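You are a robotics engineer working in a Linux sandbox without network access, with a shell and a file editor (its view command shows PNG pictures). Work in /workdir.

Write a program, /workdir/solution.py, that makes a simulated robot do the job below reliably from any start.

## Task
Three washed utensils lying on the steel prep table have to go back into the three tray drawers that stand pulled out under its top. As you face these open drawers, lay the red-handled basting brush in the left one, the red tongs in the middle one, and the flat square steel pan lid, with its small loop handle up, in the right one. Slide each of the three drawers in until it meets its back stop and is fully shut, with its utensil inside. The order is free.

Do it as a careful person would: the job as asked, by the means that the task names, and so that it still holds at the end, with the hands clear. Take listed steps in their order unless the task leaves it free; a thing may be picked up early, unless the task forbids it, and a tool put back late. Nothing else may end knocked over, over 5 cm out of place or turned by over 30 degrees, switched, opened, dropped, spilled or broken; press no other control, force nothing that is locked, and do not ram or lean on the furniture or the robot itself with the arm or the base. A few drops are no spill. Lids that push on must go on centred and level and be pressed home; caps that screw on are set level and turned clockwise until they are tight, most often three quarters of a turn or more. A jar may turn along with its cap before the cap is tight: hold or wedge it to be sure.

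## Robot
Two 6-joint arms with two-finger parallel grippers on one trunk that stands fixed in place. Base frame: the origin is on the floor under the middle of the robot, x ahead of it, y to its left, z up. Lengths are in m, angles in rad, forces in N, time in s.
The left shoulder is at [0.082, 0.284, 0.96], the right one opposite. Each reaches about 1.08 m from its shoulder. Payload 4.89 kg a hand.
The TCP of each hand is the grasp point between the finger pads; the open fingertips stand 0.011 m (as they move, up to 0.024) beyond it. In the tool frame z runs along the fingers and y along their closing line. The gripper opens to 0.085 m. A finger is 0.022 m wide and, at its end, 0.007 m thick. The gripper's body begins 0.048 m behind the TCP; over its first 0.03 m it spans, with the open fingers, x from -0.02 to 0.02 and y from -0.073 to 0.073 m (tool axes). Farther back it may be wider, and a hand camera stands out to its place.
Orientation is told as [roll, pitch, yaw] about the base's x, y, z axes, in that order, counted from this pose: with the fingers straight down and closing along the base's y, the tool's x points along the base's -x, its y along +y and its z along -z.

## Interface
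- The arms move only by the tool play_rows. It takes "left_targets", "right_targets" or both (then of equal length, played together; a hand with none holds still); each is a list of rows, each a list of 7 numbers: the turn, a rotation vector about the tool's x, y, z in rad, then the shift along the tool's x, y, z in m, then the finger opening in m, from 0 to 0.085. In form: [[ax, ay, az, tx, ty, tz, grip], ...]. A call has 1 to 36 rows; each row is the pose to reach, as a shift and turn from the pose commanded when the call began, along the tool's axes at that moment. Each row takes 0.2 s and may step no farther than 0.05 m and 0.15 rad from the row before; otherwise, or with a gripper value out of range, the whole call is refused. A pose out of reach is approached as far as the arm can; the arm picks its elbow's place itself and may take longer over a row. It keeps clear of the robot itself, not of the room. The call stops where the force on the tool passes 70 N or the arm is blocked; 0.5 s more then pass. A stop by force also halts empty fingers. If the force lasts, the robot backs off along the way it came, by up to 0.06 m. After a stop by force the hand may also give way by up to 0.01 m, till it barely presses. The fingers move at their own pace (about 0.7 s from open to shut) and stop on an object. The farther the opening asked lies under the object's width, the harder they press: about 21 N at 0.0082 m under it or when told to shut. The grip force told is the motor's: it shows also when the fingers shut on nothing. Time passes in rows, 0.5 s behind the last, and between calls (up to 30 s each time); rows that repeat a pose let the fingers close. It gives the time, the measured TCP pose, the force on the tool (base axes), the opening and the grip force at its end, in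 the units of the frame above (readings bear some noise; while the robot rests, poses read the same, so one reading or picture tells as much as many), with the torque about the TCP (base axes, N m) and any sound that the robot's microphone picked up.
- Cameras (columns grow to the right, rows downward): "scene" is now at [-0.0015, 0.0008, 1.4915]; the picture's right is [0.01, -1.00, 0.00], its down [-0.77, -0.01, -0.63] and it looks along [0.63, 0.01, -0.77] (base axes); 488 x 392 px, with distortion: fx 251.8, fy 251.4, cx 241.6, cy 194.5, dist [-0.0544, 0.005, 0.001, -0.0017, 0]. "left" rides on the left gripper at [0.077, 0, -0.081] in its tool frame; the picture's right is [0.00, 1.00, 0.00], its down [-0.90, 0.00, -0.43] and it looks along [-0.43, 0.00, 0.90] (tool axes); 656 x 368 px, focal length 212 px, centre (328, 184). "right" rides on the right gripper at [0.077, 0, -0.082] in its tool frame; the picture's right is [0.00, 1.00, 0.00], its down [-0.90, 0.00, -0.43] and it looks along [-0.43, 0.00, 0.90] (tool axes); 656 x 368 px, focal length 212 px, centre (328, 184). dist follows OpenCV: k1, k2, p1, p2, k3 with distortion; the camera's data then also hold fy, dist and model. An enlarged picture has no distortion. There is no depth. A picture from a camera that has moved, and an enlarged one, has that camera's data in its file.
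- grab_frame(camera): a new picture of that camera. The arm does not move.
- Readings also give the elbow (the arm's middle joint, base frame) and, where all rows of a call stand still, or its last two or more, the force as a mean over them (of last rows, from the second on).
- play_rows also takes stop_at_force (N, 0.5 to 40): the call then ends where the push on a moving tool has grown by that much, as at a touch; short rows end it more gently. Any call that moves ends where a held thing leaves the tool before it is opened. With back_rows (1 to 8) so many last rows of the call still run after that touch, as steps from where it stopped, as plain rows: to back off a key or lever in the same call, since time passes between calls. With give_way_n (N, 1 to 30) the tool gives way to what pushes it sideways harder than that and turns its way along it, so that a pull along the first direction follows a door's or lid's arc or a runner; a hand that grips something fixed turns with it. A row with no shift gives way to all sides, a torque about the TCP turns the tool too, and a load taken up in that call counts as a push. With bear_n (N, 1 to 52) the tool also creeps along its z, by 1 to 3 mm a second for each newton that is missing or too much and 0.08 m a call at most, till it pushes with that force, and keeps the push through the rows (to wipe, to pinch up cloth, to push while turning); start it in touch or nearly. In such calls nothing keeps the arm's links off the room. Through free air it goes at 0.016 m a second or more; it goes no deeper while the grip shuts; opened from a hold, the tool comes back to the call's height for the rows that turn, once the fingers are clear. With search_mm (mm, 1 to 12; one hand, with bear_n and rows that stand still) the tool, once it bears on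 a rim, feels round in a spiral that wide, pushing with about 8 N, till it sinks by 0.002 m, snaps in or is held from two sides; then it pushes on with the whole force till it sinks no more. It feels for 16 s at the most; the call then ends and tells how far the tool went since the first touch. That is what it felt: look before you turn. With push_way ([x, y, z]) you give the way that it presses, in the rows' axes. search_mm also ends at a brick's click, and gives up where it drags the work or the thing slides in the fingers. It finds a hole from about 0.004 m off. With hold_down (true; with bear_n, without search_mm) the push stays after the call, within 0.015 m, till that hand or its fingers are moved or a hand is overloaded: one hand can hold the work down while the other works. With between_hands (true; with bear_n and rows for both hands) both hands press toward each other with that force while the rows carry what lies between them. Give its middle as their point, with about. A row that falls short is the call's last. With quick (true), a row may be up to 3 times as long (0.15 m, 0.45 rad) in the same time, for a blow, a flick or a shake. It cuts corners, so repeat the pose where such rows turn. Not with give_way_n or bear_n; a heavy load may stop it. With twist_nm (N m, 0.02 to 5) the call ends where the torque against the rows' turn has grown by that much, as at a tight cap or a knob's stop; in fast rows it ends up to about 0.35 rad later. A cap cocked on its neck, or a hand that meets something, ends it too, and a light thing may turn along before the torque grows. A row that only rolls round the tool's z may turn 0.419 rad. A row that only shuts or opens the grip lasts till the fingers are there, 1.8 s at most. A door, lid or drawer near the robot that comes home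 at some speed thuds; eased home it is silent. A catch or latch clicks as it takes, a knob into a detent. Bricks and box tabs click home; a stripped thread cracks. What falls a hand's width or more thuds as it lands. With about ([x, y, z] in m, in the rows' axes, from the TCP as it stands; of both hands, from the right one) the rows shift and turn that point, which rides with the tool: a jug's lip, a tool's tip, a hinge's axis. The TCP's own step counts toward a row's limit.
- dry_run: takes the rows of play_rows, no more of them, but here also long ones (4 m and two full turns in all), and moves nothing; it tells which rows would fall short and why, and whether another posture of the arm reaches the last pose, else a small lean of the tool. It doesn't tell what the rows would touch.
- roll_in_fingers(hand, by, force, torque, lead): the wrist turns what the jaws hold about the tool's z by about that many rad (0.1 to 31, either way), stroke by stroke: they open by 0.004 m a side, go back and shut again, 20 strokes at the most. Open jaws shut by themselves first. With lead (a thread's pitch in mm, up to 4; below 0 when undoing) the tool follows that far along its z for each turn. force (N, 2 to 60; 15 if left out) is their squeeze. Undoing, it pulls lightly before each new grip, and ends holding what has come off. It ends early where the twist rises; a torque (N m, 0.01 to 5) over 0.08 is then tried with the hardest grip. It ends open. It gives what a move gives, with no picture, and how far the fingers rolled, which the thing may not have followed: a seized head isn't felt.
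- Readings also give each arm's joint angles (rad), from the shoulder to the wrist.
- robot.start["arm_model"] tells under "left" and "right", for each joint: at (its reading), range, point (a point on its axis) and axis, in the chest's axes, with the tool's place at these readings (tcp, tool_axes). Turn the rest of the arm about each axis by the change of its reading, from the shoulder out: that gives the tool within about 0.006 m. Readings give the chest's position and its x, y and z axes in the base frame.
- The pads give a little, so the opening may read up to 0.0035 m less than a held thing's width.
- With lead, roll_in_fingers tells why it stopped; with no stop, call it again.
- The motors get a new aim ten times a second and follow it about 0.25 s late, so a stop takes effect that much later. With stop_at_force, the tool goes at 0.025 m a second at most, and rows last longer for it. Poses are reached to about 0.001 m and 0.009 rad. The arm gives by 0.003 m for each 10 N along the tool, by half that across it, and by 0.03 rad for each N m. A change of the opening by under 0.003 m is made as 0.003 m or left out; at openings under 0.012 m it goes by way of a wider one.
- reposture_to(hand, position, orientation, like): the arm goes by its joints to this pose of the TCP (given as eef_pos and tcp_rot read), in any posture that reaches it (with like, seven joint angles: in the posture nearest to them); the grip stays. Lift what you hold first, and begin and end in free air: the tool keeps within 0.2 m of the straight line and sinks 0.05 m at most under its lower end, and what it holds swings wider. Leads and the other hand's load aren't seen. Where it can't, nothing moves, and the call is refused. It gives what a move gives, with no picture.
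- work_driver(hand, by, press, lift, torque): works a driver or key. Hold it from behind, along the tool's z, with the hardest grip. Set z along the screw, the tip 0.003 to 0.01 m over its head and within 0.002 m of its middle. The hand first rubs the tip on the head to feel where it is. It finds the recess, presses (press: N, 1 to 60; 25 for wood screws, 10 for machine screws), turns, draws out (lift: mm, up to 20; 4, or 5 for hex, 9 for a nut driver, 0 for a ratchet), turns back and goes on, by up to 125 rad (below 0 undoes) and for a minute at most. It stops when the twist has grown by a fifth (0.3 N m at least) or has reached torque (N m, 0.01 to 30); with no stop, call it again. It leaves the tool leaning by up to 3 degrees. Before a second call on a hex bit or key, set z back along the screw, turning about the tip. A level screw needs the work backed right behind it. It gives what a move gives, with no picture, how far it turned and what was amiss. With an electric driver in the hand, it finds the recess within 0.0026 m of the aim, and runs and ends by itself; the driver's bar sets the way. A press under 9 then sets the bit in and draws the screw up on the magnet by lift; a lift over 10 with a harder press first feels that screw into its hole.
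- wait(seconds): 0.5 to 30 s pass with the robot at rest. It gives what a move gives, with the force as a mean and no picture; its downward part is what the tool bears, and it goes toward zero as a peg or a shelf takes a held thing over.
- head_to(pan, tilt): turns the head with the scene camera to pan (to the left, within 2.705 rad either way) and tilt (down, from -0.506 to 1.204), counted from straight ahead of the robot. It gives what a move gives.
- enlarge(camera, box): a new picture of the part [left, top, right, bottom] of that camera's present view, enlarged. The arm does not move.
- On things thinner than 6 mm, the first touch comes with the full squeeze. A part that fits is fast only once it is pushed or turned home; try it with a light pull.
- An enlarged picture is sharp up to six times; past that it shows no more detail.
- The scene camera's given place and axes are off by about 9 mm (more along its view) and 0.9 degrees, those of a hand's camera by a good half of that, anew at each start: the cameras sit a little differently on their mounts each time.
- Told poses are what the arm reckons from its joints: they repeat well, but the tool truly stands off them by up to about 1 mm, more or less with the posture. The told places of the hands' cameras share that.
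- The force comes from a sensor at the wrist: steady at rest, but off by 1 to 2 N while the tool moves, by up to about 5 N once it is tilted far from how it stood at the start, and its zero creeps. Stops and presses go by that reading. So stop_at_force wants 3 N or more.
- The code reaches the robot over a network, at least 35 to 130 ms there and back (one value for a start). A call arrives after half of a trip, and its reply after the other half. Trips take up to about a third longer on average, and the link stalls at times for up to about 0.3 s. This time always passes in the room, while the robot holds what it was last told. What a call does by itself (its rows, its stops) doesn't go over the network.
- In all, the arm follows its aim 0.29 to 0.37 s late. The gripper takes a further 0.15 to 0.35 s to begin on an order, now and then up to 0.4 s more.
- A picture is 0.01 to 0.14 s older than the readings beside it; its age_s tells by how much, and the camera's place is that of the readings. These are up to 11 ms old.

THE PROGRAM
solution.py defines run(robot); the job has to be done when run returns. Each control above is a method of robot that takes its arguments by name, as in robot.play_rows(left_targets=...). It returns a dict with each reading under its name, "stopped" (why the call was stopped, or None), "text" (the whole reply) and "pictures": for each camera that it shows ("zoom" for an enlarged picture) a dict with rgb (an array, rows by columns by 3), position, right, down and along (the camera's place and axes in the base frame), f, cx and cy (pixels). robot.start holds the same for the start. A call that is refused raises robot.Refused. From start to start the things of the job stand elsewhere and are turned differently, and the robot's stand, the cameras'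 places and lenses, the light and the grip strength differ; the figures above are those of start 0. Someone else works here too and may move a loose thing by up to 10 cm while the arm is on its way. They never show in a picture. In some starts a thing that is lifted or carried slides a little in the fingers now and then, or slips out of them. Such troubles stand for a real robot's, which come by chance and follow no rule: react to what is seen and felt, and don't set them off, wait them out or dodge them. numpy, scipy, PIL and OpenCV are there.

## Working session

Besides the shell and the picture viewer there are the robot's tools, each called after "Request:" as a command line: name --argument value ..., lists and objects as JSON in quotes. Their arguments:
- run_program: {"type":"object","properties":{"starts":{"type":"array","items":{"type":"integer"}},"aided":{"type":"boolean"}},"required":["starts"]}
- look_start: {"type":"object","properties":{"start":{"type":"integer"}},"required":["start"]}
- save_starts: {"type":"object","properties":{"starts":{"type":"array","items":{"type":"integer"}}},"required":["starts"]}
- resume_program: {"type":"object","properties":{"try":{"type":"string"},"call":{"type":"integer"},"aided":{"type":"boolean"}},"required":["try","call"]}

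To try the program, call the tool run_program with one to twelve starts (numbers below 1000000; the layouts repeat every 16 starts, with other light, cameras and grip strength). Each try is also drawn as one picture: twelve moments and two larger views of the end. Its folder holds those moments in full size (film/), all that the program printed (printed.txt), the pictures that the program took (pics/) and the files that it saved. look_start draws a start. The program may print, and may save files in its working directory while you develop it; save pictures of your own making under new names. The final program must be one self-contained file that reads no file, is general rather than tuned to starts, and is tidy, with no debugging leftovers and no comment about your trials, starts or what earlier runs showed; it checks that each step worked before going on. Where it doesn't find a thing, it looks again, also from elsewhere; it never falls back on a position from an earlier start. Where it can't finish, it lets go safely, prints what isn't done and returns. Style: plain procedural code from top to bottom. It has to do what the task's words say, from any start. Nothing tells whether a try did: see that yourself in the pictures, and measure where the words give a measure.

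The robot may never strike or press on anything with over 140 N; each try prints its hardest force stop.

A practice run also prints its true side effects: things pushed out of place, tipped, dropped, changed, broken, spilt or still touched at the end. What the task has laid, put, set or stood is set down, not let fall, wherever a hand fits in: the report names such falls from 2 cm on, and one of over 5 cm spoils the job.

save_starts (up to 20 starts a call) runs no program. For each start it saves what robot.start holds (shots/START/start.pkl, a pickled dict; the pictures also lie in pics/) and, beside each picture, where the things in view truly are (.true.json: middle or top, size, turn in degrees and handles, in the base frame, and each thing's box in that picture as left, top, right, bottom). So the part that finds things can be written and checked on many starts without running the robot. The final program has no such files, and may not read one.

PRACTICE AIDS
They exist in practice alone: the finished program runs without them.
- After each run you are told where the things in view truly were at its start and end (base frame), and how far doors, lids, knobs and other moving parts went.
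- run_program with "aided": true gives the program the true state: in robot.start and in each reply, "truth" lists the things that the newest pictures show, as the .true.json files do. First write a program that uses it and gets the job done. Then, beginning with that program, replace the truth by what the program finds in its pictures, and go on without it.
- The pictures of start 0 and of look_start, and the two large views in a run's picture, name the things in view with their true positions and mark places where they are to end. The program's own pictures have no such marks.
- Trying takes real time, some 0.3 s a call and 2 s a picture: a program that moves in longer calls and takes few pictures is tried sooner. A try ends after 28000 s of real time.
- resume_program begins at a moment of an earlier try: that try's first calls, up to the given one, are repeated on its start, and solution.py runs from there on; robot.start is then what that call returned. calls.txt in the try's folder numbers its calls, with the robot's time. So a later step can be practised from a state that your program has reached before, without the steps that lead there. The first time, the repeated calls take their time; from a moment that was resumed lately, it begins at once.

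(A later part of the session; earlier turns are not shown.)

```bash
cd /workdir; cat src/a_model.py src/b_plan.py
```

```text
"""Lay the brush, the tongs and the pan lid in their drawers, then shut the drawers.

All planning is done in the table frame: its origin is on the floor under the table's front
edge, at the middle drawer; x points into the table, y to the left, z up.
A hand pose is [x, y, z, yaw, roll, pitch]; a positive pitch points the fingers forward.
"""
import itertools

import cv2
import numpy as np
from scipy.optimize import minimize
from scipy.spatial.transform import Rotation

# ---------------------------------------------------------------- the work station

TOP_Z, UNDER_Z, TRAY_Z, RIM_Z, FRONT_TOP_Z = 0.88, 0.84, 0.719, 0.82, 0.835
TABLE_LEFT = 0.75
DRAWER_Y = {"left": 0.457, "middle": 0.0, "right": -0.457}
DRAWER_OUT = 0.30
SHUT_FRONT_X = 0.024
TRAY_HALF = 0.2

# Solids are rounded boxes: x, y and z ranges, and a radius added all round.
TABLE_SOLID = (0.0, 0.8, -1.6, TABLE_LEFT, UNDER_Z, TOP_Z, 0)
FIXTURES = [
    (0.03, 0.8, -1.6, -0.68, 0.68, UNDER_Z, 0),      # the next drawer, which stays shut
    (-0.02, 0.03, -1.1, -0.8, 0.75, 0.77, 0),        # its handle
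    (0.29, 0.7, 0.28, 0.77, 0.895, 1.15, 0),         # microwave
    (0.25, 0.29, 0.42, 0.44, 0.95, 1.11, 0.005),     # its handle
    (0.275, 0.29, 0.315, 0.36, 0.95, 1.10, 0),       # its dials
    (0.45, 0.45, 0.085, 0.085, 0.8, 1.2, 0.17),      # cooker
    (0.37, 0.7, -0.72, -0.15, TOP_Z, 1.09, 0),       # toaster and blender
    (0.24, 0.7, -1.3, -0.80, TOP_Z, 1.17, 0),        # vacuum sealer
    (0.05, 0.15, -1.1, -0.87, TOP_Z, 1.01, 0),       # jars
    (0.145, 0.255, -0.835, -0.722, TOP_Z, 0.895, 0),  # bread
    (0.14, 0.14, -0.149, -0.149, 0.94, 1.0, 0.117),  # salad spinner
    (0.015, 0.08, -0.215, -0.13, 0.98, 1.14, 0),     # its crank
    (0.04, 0.085, 0.003, 0.113, TOP_Z, 0.912, 0),    # radishes
    (0.10, 0.10, 0.27, 0.27, 0.89, 0.96, 0.042),     # mug
    (0.10, 0.10, 0.205, 0.24, 0.905, 0.955, 0.008),  # its handle
]
# One drawer as it stands shut, y counted from its middle.
DRAWER_SOLIDS = [
    (SHUT_FRONT_X, 0.044, -0.216, 0.216, 0.70, FRONT_TOP_Z, 0),
    (-0.012, 0.024, -0.068, 0.068, 0.76, 0.76, 0.006),
    (0.04, 0.49, 0.198, 0.204, 0.71, RIM_Z, 0),
    (0.04, 0.49, -0.204, -0.198, 0.71, RIM_Z, 0),
]
TRAY_SOLID = (0.04, 0.49, -TRAY_HALF, TRAY_HALF, 0.70, TRAY_Z, 0)
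DRAWER_CONTENTS = {
    "left": [
        (0.155, 0.28, -0.167, -0.133, TRAY_Z, 0.739, 0),   # scraper
        (0.28, 0.365, -0.19, -0.11, TRAY_Z, 0.733, 0),
        (0.075, 0.255, 0.037, 0.063, TRAY_Z, 0.738, 0),    # turner
        (0.255, 0.435, 0.013, 0.087, TRAY_Z, 0.726, 0),
        (0.067, 0.415, 0.12, 0.185, TRAY_Z, 0.732, 0),     # spatula
    ],
    "middle": [
        (0.125, 0.27, 0.117, 0.143, TRAY_Z, 0.747, 0),     # whisk
        (0.29, 0.39, 0.13, 0.13, 0.745, 0.745, 0.028),
        (0.115, 0.33, -0.132, -0.108, TRAY_Z, 0.755, 0),   # ladle
        (0.33, 0.425, -0.161, -0.079, TRAY_Z, 0.806, 0),
    ],
    "right": [],
}

# ---------------------------------------------------------------- the three utensils
# Each lies on z = 0 of its own frame, with x along its length. It is modelled by balls.


def ball_row(start, end, count, radius):
    return np.c_[np.linspace(start, end, count), np.full(count, radius)]


def tongs_balls(spread):
    arms = [ball_row([-0.09, s * 0.006, 0.015], [0.15, s * spread, 0.015], 12, 0.006) for s in (1, -1)]
    return np.vstack(arms + [ball_row([-0.118, 0, 0.015], [-0.105, 0, 0.015], 2, 0.012)])


BRUSH_BALLS = np.vstack([ball_row([-0.112, 0, 0.007], [0.04, 0, 0.007], 9, 0.009)]
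                        + [ball_row([0.056, s, 0.007], [0.113, s, 0.007], 4, 0.008) for s in (0.016, -0.016)])
LID_BALLS = np.array([[x, y, 0.004, 0.004] for x in np.linspace(-0.083, 0.083, 5)
                      for y in np.linspace(-0.076, 0.076, 5)])

# spots: where along x it may be gripped, the best first; reach_to: how far over its support
# the lowest finger corner ends; width: the least and the most that the closed hand then reads.
THINGS = {
    "brush": dict(drawer="left", hand="left", balls=BRUSH_BALLS, held=BRUSH_BALLS,
                  spots=(0.005, -0.015, 0.025, -0.035), grip_z=0.007, reach_to=0.002,
                  opening=0.042, width=(0.011, 0.024), max_roll=0),
    "tongs": dict(drawer="middle", hand="left", balls=tongs_balls(0.035), held=tongs_balls(0.02),
                  spots=(0.0, -0.02, 0.02, -0.04), grip_z=0.015, reach_to=0.003,
                  opening=0.064, width=(0.008, 0.045), max_roll=0),
    "lid": dict(drawer="right", hand="right", balls=LID_BALLS, held=LID_BALLS,
                spots=(0.0,), grip_z=0.031, reach_to=0.012,
                opening=0.036, width=(0.002, 0.014), max_roll=45),
}

# ---------------------------------------------------------------- the robot

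SHOULDER = np.array([0.06, 0.42, 0.96])   # of the left arm; the right arm mirrors it
UPPER_ARM, FOREARM, WRIST_SIDE, WRIST_LINK, HAND_LENGTH = 0.425, 0.392, 0.134, 0.1, 0.242
FINGERS_DOWN = np.diag([-1.0, 1.0, -1.0])
ELBOW_RANGE = (0.25, 2.6)
LAST_JOINT_LIMIT = 3.0
ARM_RADIUS = 0.044
OPEN = 0.085
CAMERA_AT = np.array([0.077, 0, -0.081])   # in the tool frame
SIGHT_ANGLE = 0.2                          # from the fingers' direction to the middle of the free view
PARK = np.array([0.42, 0.68, 1.15])        # of the left hand in the base frame, out of the head's view
LOOK_BACK = 0.12                           # how far before a grasp the hand stops for a close look
PUSH_Z, PUSH_PITCH = 0.795, np.radians(60)
CREEP_LENGTH = 0.015                       # the last part of a drawer's way is gone step by step


def wrap(angle):
    return (angle + np.pi) % (2 * np.pi) - np.pi


def turn_z(angle):
    c, s = np.cos(angle), np.sin(angle)
    return np.array([[c, -s, 0], [s, c, 0], [0, 0, 1]])


def axes_of(poses):
    """The tool's axes, as matrix columns, for hand poses."""
    angles = np.asarray(poses)[..., 3:] * [1, 1, -1]
    matrices = Rotation.from_euler("ZXY", angles.reshape(-1, 3)).as_matrix() @ FINGERS_DOWN
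    return matrices.reshape(angles.shape + (3,))


def tip_length(opening):
    """How far the fingertips stand beyond the TCP."""
    return np.interp(opening, [0, 0.02, 0.04, 0.06, 0.085], [0.0243, 0.0243, 0.0226, 0.019, 0.011])


def finger_corners(opening):
    return np.array([[x, s * (opening / 2 + d), tip_length(opening), 0]
                     for x in (-0.011, 0.011) for s in (1, -1) for d in (0, 0.007)])


def hand_balls(opening):
    """Balls that cover the hand, its camera and the box opposite, in the tool frame."""
    half, tip = opening / 2, tip_length(opening)
    fingers = [[[0, s * (half + 0.002), tip - 0.022, 0.011], [0, s * (half + 0.014), tip - 0.05, 0.018],
                [0, s * (0.05 + half / 6), -0.075, 0.018]] for s in (1, -1)]
    body = [[0, 0, -0.07, 0.024], [0.083, 0, -0.094, 0.022], [0.055, 0, -0.11, 0.013],
            [-0.043, 0, -0.088, 0.02], [-0.043, 0, -0.112, 0.02]]
    return np.vstack([finger_corners(opening), *fingers, body, ball_row([0, 0, -0.11], [0, 0, -0.265], 6, 0.041)])


def solve_arm(table, hand, poses):
    """Inverse kinematics for an array of poses.

    Gives which poses are in reach, the last joint's angle, and balls that cover wrist and forearm.
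    """
    mirror = np.array([1, 1 if hand == "left" else -1, 1])
    to_arm = mirror[:, None] * turn_z(table[2])
    offset = mirror * [table[0], table[1], 0] - SHOULDER
    axes = to_arm @ axes_of(poses)
    tool_x, tool_z = axes[..., 0], axes[..., 2]
    outer = poses[..., :3] @ to_arm.T + offset - HAND_LENGTH * tool_z
    radius = np.maximum(np.hypot(outer[..., 0], outer[..., 1]), WRIST_SIDE)
    swing = np.arctan2(outer[..., 1], outer[..., 0]) + np.arcsin(WRIST_SIDE / radius)
    ahead = np.stack([np.cos(swing), np.sin(swing), 0 * swing], -1)
    side = np.cross([0, 0, 1], ahead)
    link = np.cross(tool_z, side)
    bend = np.linalg.norm(link, axis=-1)
    link /= np.maximum(bend, 1e-6)[..., None]
    inner = outer - WRIST_LINK * link
    out, up = np.sum(inner * ahead, -1), inner[..., 2]
    cosine = (out ** 2 + up ** 2 - UPPER_ARM ** 2 - FOREARM ** 2) / (2 * UPPER_ARM * FOREARM)
    elbow = np.arccos(np.clip(cosine, -1, 1))
    lean = np.arctan2(out, up) - np.arctan2(FOREARM * np.sin(elbow), UPPER_ARM + FOREARM * np.cos(elbow))
    last = np.arctan2(np.sum(tool_x * np.cross(tool_z, link), -1), -np.sum(tool_x * link, -1))
    reached = ((elbow > ELBOW_RANGE[0]) & (elbow < ELBOW_RANGE[1]) & (bend > 0.45) & (out > 0.22)
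               & (np.abs(last) < LAST_JOINT_LIMIT))
    wrist = inner + 0.127 * side
    joint = UPPER_ARM * (np.sin(lean)[..., None] * ahead + np.cos(lean)[..., None] * [0, 0, 1]) - 0.007 * side
    centres = [inner + 0.05 * link, inner, inner - 0.02 * link, inner + 0.06 * side, wrist + 0.02 * side]
    centres += [wrist + share * (joint - wrist) for share in (0, 0.15, 0.3, 0.45, 0.6)]
    return reached, last, (np.stack(centres, -2) - offset) @ to_arm

# ---------------------------------------------------------------- clearance


def place_balls(balls, place):
    """The balls of a thing that lies at place = [x, y, z, yaw]."""
    return np.c_[balls[:, :3] @ turn_z(place[3]).T + place[:3], balls[:, 3]]


def drawer_solids(job, drawer, solids):
    x, y = -job["out"][drawer], DRAWER_Y[drawer]
    return [np.add(solid, [x, x, y, y, 0, 0, 0]) for solid in solids]


def obstacles(job, but=None, supports=True):
    """All solids, without the thing `but`; without the table top and tray floors unless `supports`."""
    solids = FIXTURES + ([TABLE_SOLID] if supports else [])
    for drawer in DRAWER_Y:
        parts = DRAWER_SOLIDS + DRAWER_CONTENTS[drawer] + ([TRAY_SOLID] if supports else [])
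        solids += drawer_solids(job, drawer, parts)
    for name, place in job["places"].items():
        if name != but:
            solids += [(x, x, y, y, z, z, r) for x, y, z, r in place_balls(THINGS[name]["balls"], place)]
    return np.array(solids)


def gap_to(solids, centres, radii, enough=0.05):
    """The least distance of each set of balls to the solids, counted up to `enough`."""
    gaps = np.full(centres.shape[:-1], enough)
    flat = centres.reshape(-1, 3)
    reach = enough + np.max(radii) + solids[:, 6:]
    near = np.all((solids[:, 0:6:2] - reach < flat.max(0)) & (solids[:, 1:6:2] + reach > flat.min(0)), 1)
    x, y, z = np.moveaxis(centres, -1, 0).astype(np.float32, order="C")
    for x0, x1, y0, y1, z0, z1, r in solids[near].astype(np.float32):
        square = (x - x.clip(x0, x1)) ** 2 + (y - y.clip(y0, y1)) ** 2 + (z - z.clip(z0, z1)) ** 2
        gaps = np.minimum(gaps, np.sqrt(square) - r - radii)
    return gaps.min(-1)


def carried(poses, balls):
    """Where the centres of balls given in the tool frame are at these poses."""
    return poses[..., None, :3] + balls[:, :3] @ np.swapaxes(axes_of(poses), -1, -2)


def clearance(job, hand, poses, balls, solids):
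    """The clearance of the arm and of the balls that ride on its hand; -1 where out of reach."""
    reached, _, arm = solve_arm(job["table"], hand, poses)
    gaps = np.full(reached.shape, -1.0)
    if reached.any():
        gaps[reached] = np.minimum(gap_to(solids, carried(poses[reached], balls), balls[:, 3]),
                                   gap_to(solids, arm[reached], ARM_RADIUS) - 0.005)
    return gaps


def unwind(job, hand, poses):
    """The same poses with the yaw wound as the arm's last joint has to take it."""
    poses = np.array(poses, float)
    sign = 1 if hand == "left" else -1
    last = solve_arm(job["table"], hand, poses)[1]
    poses[..., 3] = sign * last + wrap(poses[..., 3] - sign * last)
    return poses


def sample_path(points, step=0.015, turn=0.08):
    """Poses along straight lines through the points, without the first."""
    poses = []
        count = int(max(np.linalg.norm(b[:3] - a[:3]) / step, np.linalg.norm(b[3:] - a[3:]) / turn)) + 1
        poses.append(np.linspace(a, b, count + 1)[1:])
    return np.vstack(poses)


def path_clearance(job, hand, points, balls, solids):
    return clearance(job, hand, sample_path(points), balls, solids).min()


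def find_way(job, hand, start, goal, balls, solids, wanted=0.025):
    """A clear way between two poses: straight, or round through the air in front of the table.

    Gives its clearance and its points.
    """
    ends = clearance(job, hand, np.array([start, goal]), balls, solids)
    wanted = min(wanted, ends[ends > -1].min(initial=1) - 0.002)
    ways = [[start, goal]]
    for rise, back in itertools.product((0, 0.03, 0.07, 0.14, 0.22), (-0.1, -0.14, -0.2, -0.28, -0.38)):
        height = max(min(start[2], goal[2]), TOP_Z + 0.04) + rise
        first, second = start.copy(), goal.copy()
        for point in (first, second):
            point[0], point[2] = min(point[0], back), max(point[2], height)
        lifted = np.r_[start[:2], first[2], start[3:]]
        over = np.r_[goal[:2], second[2], goal[3:]]
        upright = [np.r_[point[:4], 0, 0] for point in (first, second)]
        ways += [[start, first, second, goal], [start, lifted, first, second, over, goal],
                 [start, first, np.r_[first[:3], second[3:]], second, goal],
                 [start, first, np.r_[second[:3], first[3:]], second, goal]]
        if job["holding"][hand] is None:
            ways += [[start, first, *upright, second, goal], [start, *upright, goal]]
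    best = (-1.0, None)
    for way in ways:
        gap = path_clearance(job, hand, way, balls, solids)
        if gap > best[0]:
            best = (gap, way)
        if gap >= wanted:
            break
    return best


# ---------------------------------------------------------------- planning a pick and a lay


def backed_off(poses, distance):
    """The poses drawn back along the fingers."""
    poses = np.array(poses, float)
    poses[..., :3] -= distance * axes_of(poses)[..., 2]
    return poses


def raised(poses, height):
    return np.asarray(poses) + [0, 0, height, 0, 0, 0]


def grasp_options(job, name, hand):
    """Clear grasps of the thing where it lies, the most comfortable first."""
    thing, place = THINGS[name], job["places"][name]
    rolls = np.radians(np.arange(-thing["max_roll"], thing["max_roll"] + 1, 7.5))
    options = np.array(list(itertools.product(
        thing["spots"], (0, np.pi), np.radians([0, 12, -12, 24, -24]), rolls, np.radians(np.arange(-50, 51, 5)))))
    spot, flip, skew, roll, pitch = options.T
    zero = np.zeros(len(options))
    poses = np.c_[place[:3] + np.c_[spot, zero, zero + thing["grip_z"]] @ turn_z(place[3]).T,
                  place[3] + flip + skew, roll, pitch]
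    along = axes_of(poses)[..., 2]
    corners = np.vstack([finger_corners(thing["opening"]), finger_corners(thing["width"][0])])
    sink = carried(poses, corners)[..., 2].min(1) - place[2] - thing["reach_to"]
    poses[:, :3] += along * np.minimum(sink / -along[:, 2], -0.008)[:, None]
    poses = unwind(job, hand, poses)
    balls = hand_balls(thing["opening"])
    track = np.stack([poses, backed_off(poses, 0.03), backed_off(poses, 0.07), backed_off(poses, LOOK_BACK),
                      raised(poses, 0.03)], 1)
    gap = np.minimum(clearance(job, hand, track, balls, obstacles(job, name, supports=False)).min(1),
                     clearance(job, hand, poses, balls[balls[:, 2] < -0.02], obstacles(job, name)))
    tilt = np.arccos(np.minimum(-along[:, 2], 1))
    cost = (tilt + 2 * np.maximum(tilt - 0.5, 0) + 2 * np.abs(skew) + 0.3 * np.abs(roll)
            + 8 * np.abs(spot - thing["spots"][0]) + 50 * np.maximum(0.016 - gap, 0)
            + 0.05 * np.abs(poses[:, 3]))
    order = [i for i in np.argsort(cost) if gap[i] > 0.003 and tilt[i] < 0.92]
    return [dict(pose=poses[i], skew=skew[i], spot=spot[i], cost=cost[i]) for i in order]


def held_balls(name, place, grasp):
    """The thing's balls in the tool frame, once the closing fingers have squared it up."""
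    yaw = place[3] + grasp["skew"]
    shift = (turn_z(place[3]) - turn_z(yaw)) @ [grasp["spot"], 0, 0]
    balls = place_balls(THINGS[name]["held"], np.r_[place[:3] + shift, yaw])
    balls[:, :3] = (balls[:, :3] - grasp["pose"][:3]) @ axes_of(grasp["pose"])
    return balls


def lay_plan(job, name, hand, hold):
    """How to bring a held thing through the drawer's opening and down on a free part of the tray.

    `hold` has the balls of the thing in the tool frame, and the hand's roll, pitch and height over
    the support with which the thing lies level. Gives the cost and the poses over the opening,
    under the table's edge, over the spot and on the spot, or None.
    """
    thing = THINGS[name]
    middle = DRAWER_Y[thing["drawer"]]
    solids, sides = obstacles(job, name), obstacles(job, name, supports=False)
    sides = np.vstack([sides, TABLE_SOLID])
    loaded = np.vstack([hand_balls(thing["width"][1]), hold["balls"]])
    tilt = np.hypot(*hold["tilt"])
    best = None
    for relief in np.radians([0, 8, 16, 24]):
        if relief > tilt or (best and best[0] < 3 * relief + 0.2):
            break
        lean = hold["tilt"] * (1 - relief / max(tilt, 1e-6))
        drop = -carried(np.r_[0, 0, 0, 0, lean], hold["balls"])[:, 2].min()
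        low, level = TRAY_Z + hold["height"], TRAY_Z + 0.048 + drop
        high = max(FRONT_TOP_Z + 0.04 + drop, TOP_Z + 0.01 + hold["height"])

        def grid(xs, ys, z):
            yaws = np.radians(np.arange(-180, 180, 10))
            return unwind(job, hand, [[x, middle + y, z, yaw, *lean] for x, y, yaw in itertools.product(xs, ys, yaws)])

        spots = grid(np.arange(-0.14, -0.03, 0.02), np.arange(-0.06, 0.061, 0.02), low)
        lying = spots.copy()
        lying[:, 4:] = hold["tilt"]
        spot_gap = np.minimum.reduce([
            clearance(job, hand, spots, hand_balls(thing["opening"]), sides),
            gap_to(sides, carried(lying, hold["balls"]), hold["balls"][:, 3]),
            clearance(job, hand, raised(spots, level - low), loaded, sides)])
        spot_cost = 60 * np.maximum(0.03 - spot_gap, 0) + 0.15 * np.abs(np.sin(2 * spots[:, 3]))
        spots, spot_cost = spots[spot_gap > 0.008], spot_cost[spot_gap > 0.008]
        if not len(spots):
            continue
        gates = grid(np.arange(-0.18, -0.05, 0.015), np.arange(-0.09, 0.091, 0.03), level)
        shaft = np.stack([raised(gates, share * (high - level)) for share in np.linspace(0, 1, 6)], 1)
        gate_gap = clearance(job, hand, shaft, loaded, sides).min(1)
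        gates, gate_gap = gates[gate_gap > 0.008], gate_gap[gate_gap > 0.008]
        apart = np.abs(gates[:, None] - spots[None])
        cost = (60 * np.maximum(0.03 - gate_gap, 0)[:, None] + spot_cost + 3 * relief
                + apart[..., :2].sum(-1) + 0.15 * apart[..., 3] + 0.02 * np.abs(gates[:, None, 3] - hold["yaw"]))
        for i, j in zip(*np.unravel_index(np.argsort(cost, None)[:40], cost.shape)):
            if best and best[0] <= cost[i, j]:
                break
            over = raised(spots[j], level - low)
            gap = path_clearance(job, hand, [gates[i], over], loaded, solids)
            total = cost[i, j] + 60 * max(min(0.02, gate_gap[i]) - gap, 0)
            if gap > 0.008 and (not best or total < best[0]):
                best = (total, [raised(gates[i], high - level), gates[i], over, spots[j]])
    return best


def pick_plan(job, name, hand):
    """The grasp that is best for picking the thing and for laying it, or None."""
    place, best, tried = job["places"][name], None, set()
    for grasp in grasp_options(job, name, hand):
        pose = grasp["pose"]
        kind = tuple(np.round(pose[4:] / 0.15)) + (np.cos(pose[3] - place[3]) > 0,)
        if len(tried) >= (6 if best else 20) or (best and grasp["cost"] + 0.35 > best["total"]):
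            break
        if kind in tried:
            continue
        tried.add(kind)
        hold = dict(balls=held_balls(name, place, grasp), tilt=pose[4:], height=pose[2] - place[2], yaw=pose[3])
        lay = lay_plan(job, name, hand, hold)
        if lay and (not best or grasp["cost"] + lay[0] < best["total"]):
            best = dict(grasp, hold=hold, lay=lay[1], total=grasp["cost"] + lay[0])
    return best


def view_pose(job, hand, target, distance, avoid=()):
    """A clear pose from which the hand's camera looks down at the target, above its fingers."""
    angles = np.radians(list(itertools.product(range(-75, 76, 15), [0], range(-10, 46, 5))))
    poses = np.c_[np.zeros((len(angles), 3)), angles]
    stretch = np.repeat([1, 0.85, 1.2], len(poses))
    poses = np.tile(poses, (3, 1))
    sight = np.array([-np.sin(SIGHT_ANGLE), 0, np.cos(SIGHT_ANGLE)])
    in_tool = CAMERA_AT + (stretch * distance)[:, None] * sight
    poses[:, :3] = target - np.einsum("nij,nj->ni", axes_of(poses), in_tool)
    gap = clearance(job, hand, poses, hand_balls(OPEN), obstacles(job))
    cost = 0.5 * np.abs(poses[:, 3]) + np.abs(poses[:, 5]) + 2 * np.abs(stretch - 1) + 40 * (0.05 - gap)
    for pose in avoid:
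        cost += 2 * np.exp(-np.sum((poses[:, 3:] - pose[3:]) ** 2, 1) / 0.2)
    best = np.argmin(cost)
    return poses[best] if gap[best] > 0.02 else None


def push_pose(front_x, y, yaw, pitch):
    """The pose at which the shut fingertips just touch a drawer's front, above its handle."""
    pose = np.array([0, 0, 0, yaw, 0, pitch])
    corners = carried(pose, finger_corners(0))
    pose[:3] = [front_x, y, PUSH_Z] - corners[np.argmax(corners[:, 0])]
    return pose


def push_plan(job, drawer):
    """The hand and the poses that push a drawer shut, leaning over more as it goes in; or None."""
    start = SHUT_FRONT_X - job["out"][drawer]
    fronts = np.linspace(start - 0.02, SHUT_FRONT_X - CREEP_LENGTH, 12)
    solids = obstacles(dict(job, out=dict(job["out"], **{drawer: -0.03}), places={}))
    best = None
    for hand, yaw, side, first, last in itertools.product(
            ("left", "right"), np.radians([0, 15, -15, 30, -30]), (0, 0.04, -0.04),
            np.radians([45, 30, 15, 5]), np.radians([60, 55])):
        pitches = np.interp(fronts, [-0.26, -0.06], [first, last])
        poses = np.array([push_pose(x, DRAWER_Y[drawer] + side, yaw, p) for x, p in zip(fronts, pitches)])
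        track = np.vstack([raised(poses[0], 0.08), poses, poses[-1] + [CREEP_LENGTH, 0, 0, 0, 0, 0]])
        gap = clearance(job, hand, track, hand_balls(0), solids).min()
        cost = abs(yaw) + 0.5 * (PUSH_PITCH - first) + (PUSH_PITCH - last) + 3 * abs(side) + 60 * max(0.012 - gap, 0)
        cost += 0.3 * abs(job["table"][1] + DRAWER_Y[drawer] - (0.3 if hand == "left" else -0.3))
        if gap > 0.003 and (not best or cost < best[0]):
            best = (cost, hand, poses)
    return best and best[1:]
```

```bash
cd /workdir; cat src/c_move.py src/z_aided.py; cat tools/dev.py tools/mont.py tools/truths.py tools/build.py
```

```text
# ---------------------------------------------------------------- moving


def to_table(job, point):
    return (np.asarray(point) - [*job["table"][:2], 0]) @ turn_z(job["table"][2])


def hand_pose(job, hand):
    reading = job["reading"]
    turn = turn_z(-job["table"][2]) @ Rotation.from_euler("xyz", reading[hand + "_tcp_rot"]).as_matrix()
    angles = Rotation.from_matrix(turn).as_euler("ZXY") * [1, 1, -1]
    return unwind(job, hand, np.r_[to_table(job, reading[hand + "_eef_pos"]), angles])


def hand_force(job, hand):
    return np.array(job["reading"][hand + "_contact_force"]) @ turn_z(job["table"][2])


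def grip_width(job, hand):
    return job["reading"][hand + "_gripper_width"]


def play(job, hand, rows, **options):
    job["reading"] = job["robot"].play_rows(**{hand + "_targets": rows}, **options)
    return job["reading"]["stopped"]


def set_grip(job, hand, opening):
    job["grip"][hand] = opening
    play(job, hand, [[0, 0, 0, 0, 0, 0, opening]] * 3)


def move(job, hand, points, step=0.035, turn=0.12, **options):
    """Moves along straight lines through the poses; tells whether the hand got to the last."""
    poses = sample_path([hand_pose(job, hand), *points], step, turn)
    while len(poses):
        now = hand_pose(job, hand)
        axes = axes_of(now)
        turns = Rotation.from_matrix(axes.T @ axes_of(poses[:36])).as_rotvec()
        too_far = np.linalg.norm(turns, axis=1) > 1.7
        count = max(int(np.argmax(too_far)), 1) if too_far.any() else len(turns)
        rows = np.c_[turns[:count], (poses[:count, :3] - now[:3]) @ axes, np.full(count, job["grip"][hand])]
        stopped = play(job, hand, rows.tolist(), **options)
        now = hand_pose(job, hand)
        if (stopped or np.linalg.norm(now[:3] - poses[count - 1, :3]) > 0.014
                or np.abs(wrap(now[3:] - poses[count - 1, 3:])).max() > 0.05):
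            return False
        poses = poses[count:]
    return True


def travel(job, hand, goal, load=None, but=None):
    """Takes the hand to the goal by a clear way; `load` has the balls of a held thing."""
    balls = hand_balls(max(job["grip"][hand], grip_width(job, hand)))
    if load is not None:
        balls = np.vstack([balls, load])
    gap, way = find_way(job, hand, hand_pose(job, hand), unwind(job, hand, goal), balls, obstacles(job, but))
    if gap < -0.004:
        return False
    if load is None:
        return move(job, hand, way[1:], 0.04 if gap > 0.02 else 0.015)
    return move(job, hand, way[1:], 0.025 if gap > 0.02 else 0.012, 0.09)


def park_pose(job, hand):
    return np.r_[to_table(job, PARK * [1, 1 if hand == "left" else -1, 1]), -job["table"][2], 0, 0]


def park(job, hand):
    goal = park_pose(job, hand)
    return np.linalg.norm(hand_pose(job, hand) - goal) < 0.03 or travel(job, hand, goal)


import pickle,builtins
def print(*a):
    with open('log.txt','a') as f: builtins.print(*a,file=f)
np.set_printoptions(precision=3,suppress=True,linewidth=200)
PUSH=True
def fp(p): return '[%.3f %.3f %.3f|%4.0f %3.0f %3.0f]'%(*p[:3],*np.degrees(p[3:]))
NAMES={'basting brush':'brush','tongs':'tongs','sixth-size pan lid':'lid'}
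def tplaces(job,r):
    o=np.array([*job['table'][:2],0]);P={}
    for t in r.get('truth',[]):
        n=NAMES.get(t['name'])
        if not n: continue
        y=np.radians(t['yaw'])
        c=np.array(t['handles'][0])+0.012*np.array([np.cos(y),np.sin(y),0]) if n=='tongs' else np.array(t['centre'])
        P[n]=np.r_[(c-o)[:2],t['foot_top_z'][0],y]; job['tilt'][n]=t.get('tilt')
    return P
def snap(job,tag,cam,box=None):
    r=job['robot'].enlarge(camera=cam,box=box) if box is not None else job['robot'].grab_frame(camera=cam)
    p=r['pictures']['zoom' if box is not None else cam]
    P=tplaces(job,r)
    job['data'].append(dict(tag=tag,cam=cam,zoom=box is not None,pic=p,truth=r.get('truth'),places=P,table=job['table'],grip=job['reading'].get(cam+'_gripper_width'),reading={k:v for k,v in job['reading'].items() if k not in('pictures','truth','text','arm_model')}))
    return P,p
def zoom(job,tag,pic,lo,hi):
    pts=np.array(list(itertools.product(*zip(lo,hi))))+[*job['table'][:2],0]-pic['position']
    z=pts@pic['along'];u=pic['cx']+pic['f']*(pts@pic['right'])/z;v=pic['cy']+pic['f']*(pts@pic['down'])/z
    box=[int(max(u.min(),0)),int(max(v.min(),0)),int(min(u.max(),487)),int(min(v.max(),391))]
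    return snap(job,tag,'scene',box)
def say(job,h,tag,ok=None):
    r=job['reading']
    print('%5.1f %-14s'%(r['t'],tag),fp(hand_pose(job,h)),'w%.4f f%.0f'%(grip_width(job,h),r[h+'_finger_force']),hand_force(job,h),ok,(r['stopped'] or '')[:150],[l for l in r['text'].split('\n') if l.startswith('heard') or 'out of reach' in l] or '')
def run(robot):
    t=[t for t in robot.start['truth'] if t['name']=='scoop drawer tray'][0]['top']
    job=dict(robot=robot,reading=robot.start,table=np.array([t[0]+0.03,t[1],0.0]),out={d:0.3 for d in DRAWER_Y},places={},holding=dict(left=None,right=None),grip=dict(left=OPEN,right=OPEN),data=[],tilt={})
    try: go(job,robot)
    finally: pickle.dump(job['data'],open('data.pkl','wb'))
def go(job,robot):
    for h in ('left','right'): move(job,h,[park_pose(job,h)],0.04)
    job['reading']=robot.head_to(pan=0,tilt=0.72)
    P,pic=snap(job,'scene','scene');job['places']=P
    zoom(job,'zoomL',pic,(-0.06,0.25,0.88),(0.32,0.78,0.91))
    zoom(job,'zoomR',pic,(-0.02,-0.78,0.88),(0.32,-0.25,0.91))
    for h in ('left','right'):
        v=view_pose(job,h,np.array([-0.14,DRAWER_Y[h],0.83]),0.42);ok=travel(job,h,v);say(job,h,'survey',ok);snap(job,'survey',h)
    for n,th in THINGS.items():
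      h=th['hand']
      for attempt in range(3):
        print('==',n,job['places'].get(n))
        if attempt: 
            set_grip(job,h,OPEN);park(job,h);job['places'].update(snap(job,'scene2','scene')[0]);print(job['places'],job['tilt'])
        for k in range(3):
            p=pick_plan(job,n,h)
            if not p: break
            old=job['places'][n]
            ok=travel(job,h,backed_off(p['pose'],0.12));say(job,h,'pre',ok)
            P,_=snap(job,'pre_'+n,h);job['places'].update(P)
            if np.abs(job['places'][n]-old).max()>0.005: print('MOVED at pre',old,job['places'][n]);continue
            job['grip'][h]=th['opening']
            ok=move(job,h,[backed_off(p['pose'],0.04)],0.02);say(job,h,'near',ok)
            P,_=snap(job,'near_'+n,h);job['places'].update(P)
            if np.abs(job['places'][n]-old).max()>0.005: print('MOVED at near',old,job['places'][n]);job['grip'][h]=OPEN;move(job,h,[backed_off(p['pose'],0.12)],0.02);continue
            break
        if not p: print('no plan');break
        ok=move(job,h,[p['pose']],0.005,stop_at_force=5);say(job,h,'down',ok)
        set_grip(job,h,0);say(job,h,'shut');job['holding'][h]=n
        ok=move(job,h,[raised(p['pose'],0.02)],0.007);say(job,h,'lift',ok)
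        print(snap(job,'lift_'+n,h)[0].get(n),job['tilt'])
        if ok: ok=travel(job,h,p['lay'][0],p['hold']['balls'],n);say(job,h,'over',ok)
        print(snap(job,'over_'+n,h)[0].get(n),job['tilt'])
        if not ok or grip_width(job,h)<th['width'][0]:
            print('LOST?',job['reading']['text'][-300:]);snap(job,'lost','scene');job['holding'][h]=None
            if grip_width(job,h)<0.002: move(job,h,[raised(hand_pose(job,h),0.04)]);continue
        ok=move(job,h,[p['lay'][1]],0.005,stop_at_force=8);say(job,h,'gate',ok)
        ok=move(job,h,[p['lay'][2]],0.01,0.07);say(job,h,'above',ok)
        print(snap(job,'above_'+n,h)[0].get(n),job['tilt'])
        ok=move(job,h,[raised(p['lay'][3],-0.006)],0.004,stop_at_force=6);say(job,h,'set %.4f'%(hand_pose(job,h)[2]-p['lay'][3][2]),ok)
        print(snap(job,'set_'+n,h)[0].get(n),job['tilt'])
        set_grip(job,h,th['opening']);job['holding'][h]=None;say(job,h,'open')
        ok=move(job,h,[backed_off(hand_pose(job,h),0.04)],0.01)
        job['places'].pop(n)
        job['grip'][h]=th['opening']
        ok=travel(job,h,p['lay'][0]);say(job,h,'out',ok);job['grip'][h]=OPEN
        v=view_pose(job,h,np.r_[p['lay'][3][:2],TRAY_Z],0.36);ok=travel(job,h,v);say(job,h,'check',ok)
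        print('IN',snap(job,'check_'+n,h)[0].get(n),job['tilt'])
        break
      if n!='brush': park(job,h)
    job['places']={}
    P,pic=snap(job,'scene_in','scene')
    for d in ('right','left','middle') if PUSH else ():
        pl=push_plan(job,d)
        if not pl: print('no push plan',d);continue
        h,poses=pl
        park(job,'left' if h=='right' else 'right')
        set_grip(job,h,0)
        ok=travel(job,h,raised(poses[0],0.08));say(job,h,'pre push '+d,ok)
        ok=move(job,h,[poses[0]],0.015);say(job,h,'front',ok)
        for k in (4,8,12):
            ok=move(job,h,list(poses[max(k-4,1):k]),0.008);say(job,h,'push',ok)
        f0=-hand_force(job,h)[0]
        for k in range(14):
            a=axes_of(hand_pose(job,h))
            play(job,h,[[0,0,0,*(np.array([0.001*j,0,0])@a),0] for j in (1,2)]);say(job,h,'creep')
            if -hand_force(job,h)[0]>f0+12: break
        job['out'][d]=0
        ok=move(job,h,[hand_pose(job,h)-[0.08,0,0,0,0,0]],0.02);say(job,h,'back',ok)
        snap(job,'shut_'+d,h)
    park(job,'left');park(job,'right');snap(job,'scene_end','scene')
import json,cv2,numpy as np,glob,pickle
from mont import mont
def load(f):
    f=f[:-4] if f.endswith('.png') else f
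    p=json.load(open(f+'.json'))
    for k in ('position','right','down','along','dist'):
        if k in p: p[k]=np.array(p[k],float)
    p['rgb']=cv2.imread(f+'.png')[...,::-1].copy()
    return p
def proj(p,P):
    d=np.asarray(P,float)-p['position']
    z=d@p['along'];x=d@p['right']/z;y=d@p['down']/z
    if 'dist' in p:
        k1,k2,p1,p2,k3=p['dist'];r=x*x+y*y;g=1+r*(k1+r*(k2+r*k3))
        x,y=x*g+2*p1*x*y+p2*(r+2*x*x),y*g+p1*(r+2*y*y)+2*p2*x*y
    return np.stack([p['cx']+p['f']*x,p['cy']+p.get('fy',p['f'])*y],-1)
def ray(p,uv):
    K=np.array([[p['f'],0,p['cx']],[0,p.get('fy',p['f']),p['cy']],[0,0,1.]])
    x,y=cv2.undistortPoints(np.array([[uv]],float),K,p.get('dist',np.zeros(5)))[0,0]
    d=p['right']*x+p['down']*y+p['along'];return d/np.linalg.norm(d)
def onz(p,uv,z):
    d=ray(p,uv);return p['position']+d*(z-p['position'][2])/d[2]
def onx(p,uv,x):
    d=ray(p,uv);return p['position']+d*(x-p['position'][0])/d[0]
def tri(obs):
    A=np.zeros((3,3));b=np.zeros(3)
    for p,uv in obs:
        d=ray(p,uv);M=np.eye(3)-np.outer(d,d);A+=M;b+=M@p['position']
    return np.linalg.solve(A,b)
def ortho(p,xr,yr,z,res=0.0005,grid=0.02):
    xs=np.arange(xr[1],xr[0],-res);ys=np.arange(yr[1],yr[0],-res)
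    X,Y=np.meshgrid(xs,ys,indexing='ij')
    uv=proj(p,np.stack([X,Y,np.full_like(X,z)],-1)).astype(np.float32)
    im=cv2.remap(p['rgb'][...,::-1],uv[...,0],uv[...,1],cv2.INTER_CUBIC).copy()
    if grid:
        for x in np.arange(np.ceil(xr[0]/grid)*grid,xr[1],grid):
            r=int(round((xr[1]-x)/res));im[r:r+1,::4]=(0,255,0);cv2.putText(im,'%.2f'%x,(0,r-2),0,0.35,(0,255,255),1)
        for y in np.arange(np.ceil(yr[0]/grid)*grid,yr[1],grid):
            c=int(round((yr[1]-y)/res));im[::4,c:c+1]=(0,255,0);cv2.putText(im,'%.2f'%y,(c-14,10),0,0.35,(0,255,255),1)
    return im
import sys,cv2,numpy as np
def mont(files,out,cols=2,scale=1.0,label=True):
    ims=[]
    for f in files:
        i=cv2.imread(f) if isinstance(f,str) else f
        i=cv2.resize(i,None,fx=scale,fy=scale,interpolation=cv2.INTER_CUBIC if scale>1 else cv2.INTER_AREA)
        if label and isinstance(f,str): cv2.putText(i,'/'.join(f.replace('/pics','').split('/')[-2:])[:-4],(3,12),0,0.45,(0,255,255),1)
        ims.append(i)
    H=max(i.shape[0] for i in ims);W=max(i.shape[1] for i in ims)
    rows=(len(ims)+cols-1)//cols
    M=np.zeros((rows*H,cols*W,3),np.uint8)
    for k,i in enumerate(ims): M[k//cols*H:k//cols*H+i.shape[0],k%cols*W:k%cols*W+i.shape[1]]=i
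    cv2.imwrite(out,M)
if __name__=='__main__':
    mont(sys.argv[4:],sys.argv[1],int(sys.argv[2]),float(sys.argv[3]))
import json,numpy as np
def things(s):
    th={}
    for c in ['scene','left','right']:
        for t in json.load(open(f'/workdir/shots/{s%16}/pics/000_{c}.true.json'))['things']: th[t['name']]=t
    return th
def table_of(th):
    t=th['scoop drawer tray']['top'];return np.array([t[0]+0.03,t[1],0.0])
def places_of(th,tb):
    o=np.array([tb[0],tb[1],0]);P={}
    if 'basting brush' in th:
        t=th['basting brush'];P['brush']=np.r_[np.array(t['centre'])-o,np.radians(t['yaw'])];P['brush'][2]=t['foot_top_z'][0]
    if 'tongs' in th:
        t=th['tongs'];y=np.radians(t['yaw']);P['tongs']=np.r_[np.array(t['handles'][0])-o+0.012*np.array([np.cos(y),np.sin(y),0]),y];P['tongs'][2]=t['foot_top_z'][0]
    if 'sixth-size pan lid' in th:
        t=th['sixth-size pan lid'];P['lid']=np.r_[np.array(t['centre'])-o,np.radians(t['yaw'])];P['lid'][2]=t['foot_top_z'][0]
    return P
import sys,glob
parts=sorted(glob.glob('/workdir/src/[a-y]_*.py'))+sys.argv[1:]
open('/workdir/solution.py','w').write('\n'.join(open(p).read().rstrip('\n')+'\n\n' for p in parts).rstrip('\n')+'\n')
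```

```bash
cd /workdir; python3 tools/build.py src/z_aided.py; python3 -c "import ast;ast.parse(open('solution.py').read())"; cat tools/summ.py
```

```text
import json,pickle,sys
for s in range(16):
    th={}
    for c in ['scene','left','right']:
        for t in json.load(open(f'shots/{s}/pics/000_{c}.true.json'))['things']:
            th[t['name']]=t
    d=pickle.load(open(f'shots/{s}/start.pkl','rb'))
    print('==',s,d['left_eef_pos'],d['right_eef_pos'], d['pictures']['scene']['position'])
    for k,t in sorted(th.items()):
        t=dict(t);t.pop('box',0);t.pop('name');t.pop('moves',0);t.pop('tilt',0)
        print('  ',k,t)
```

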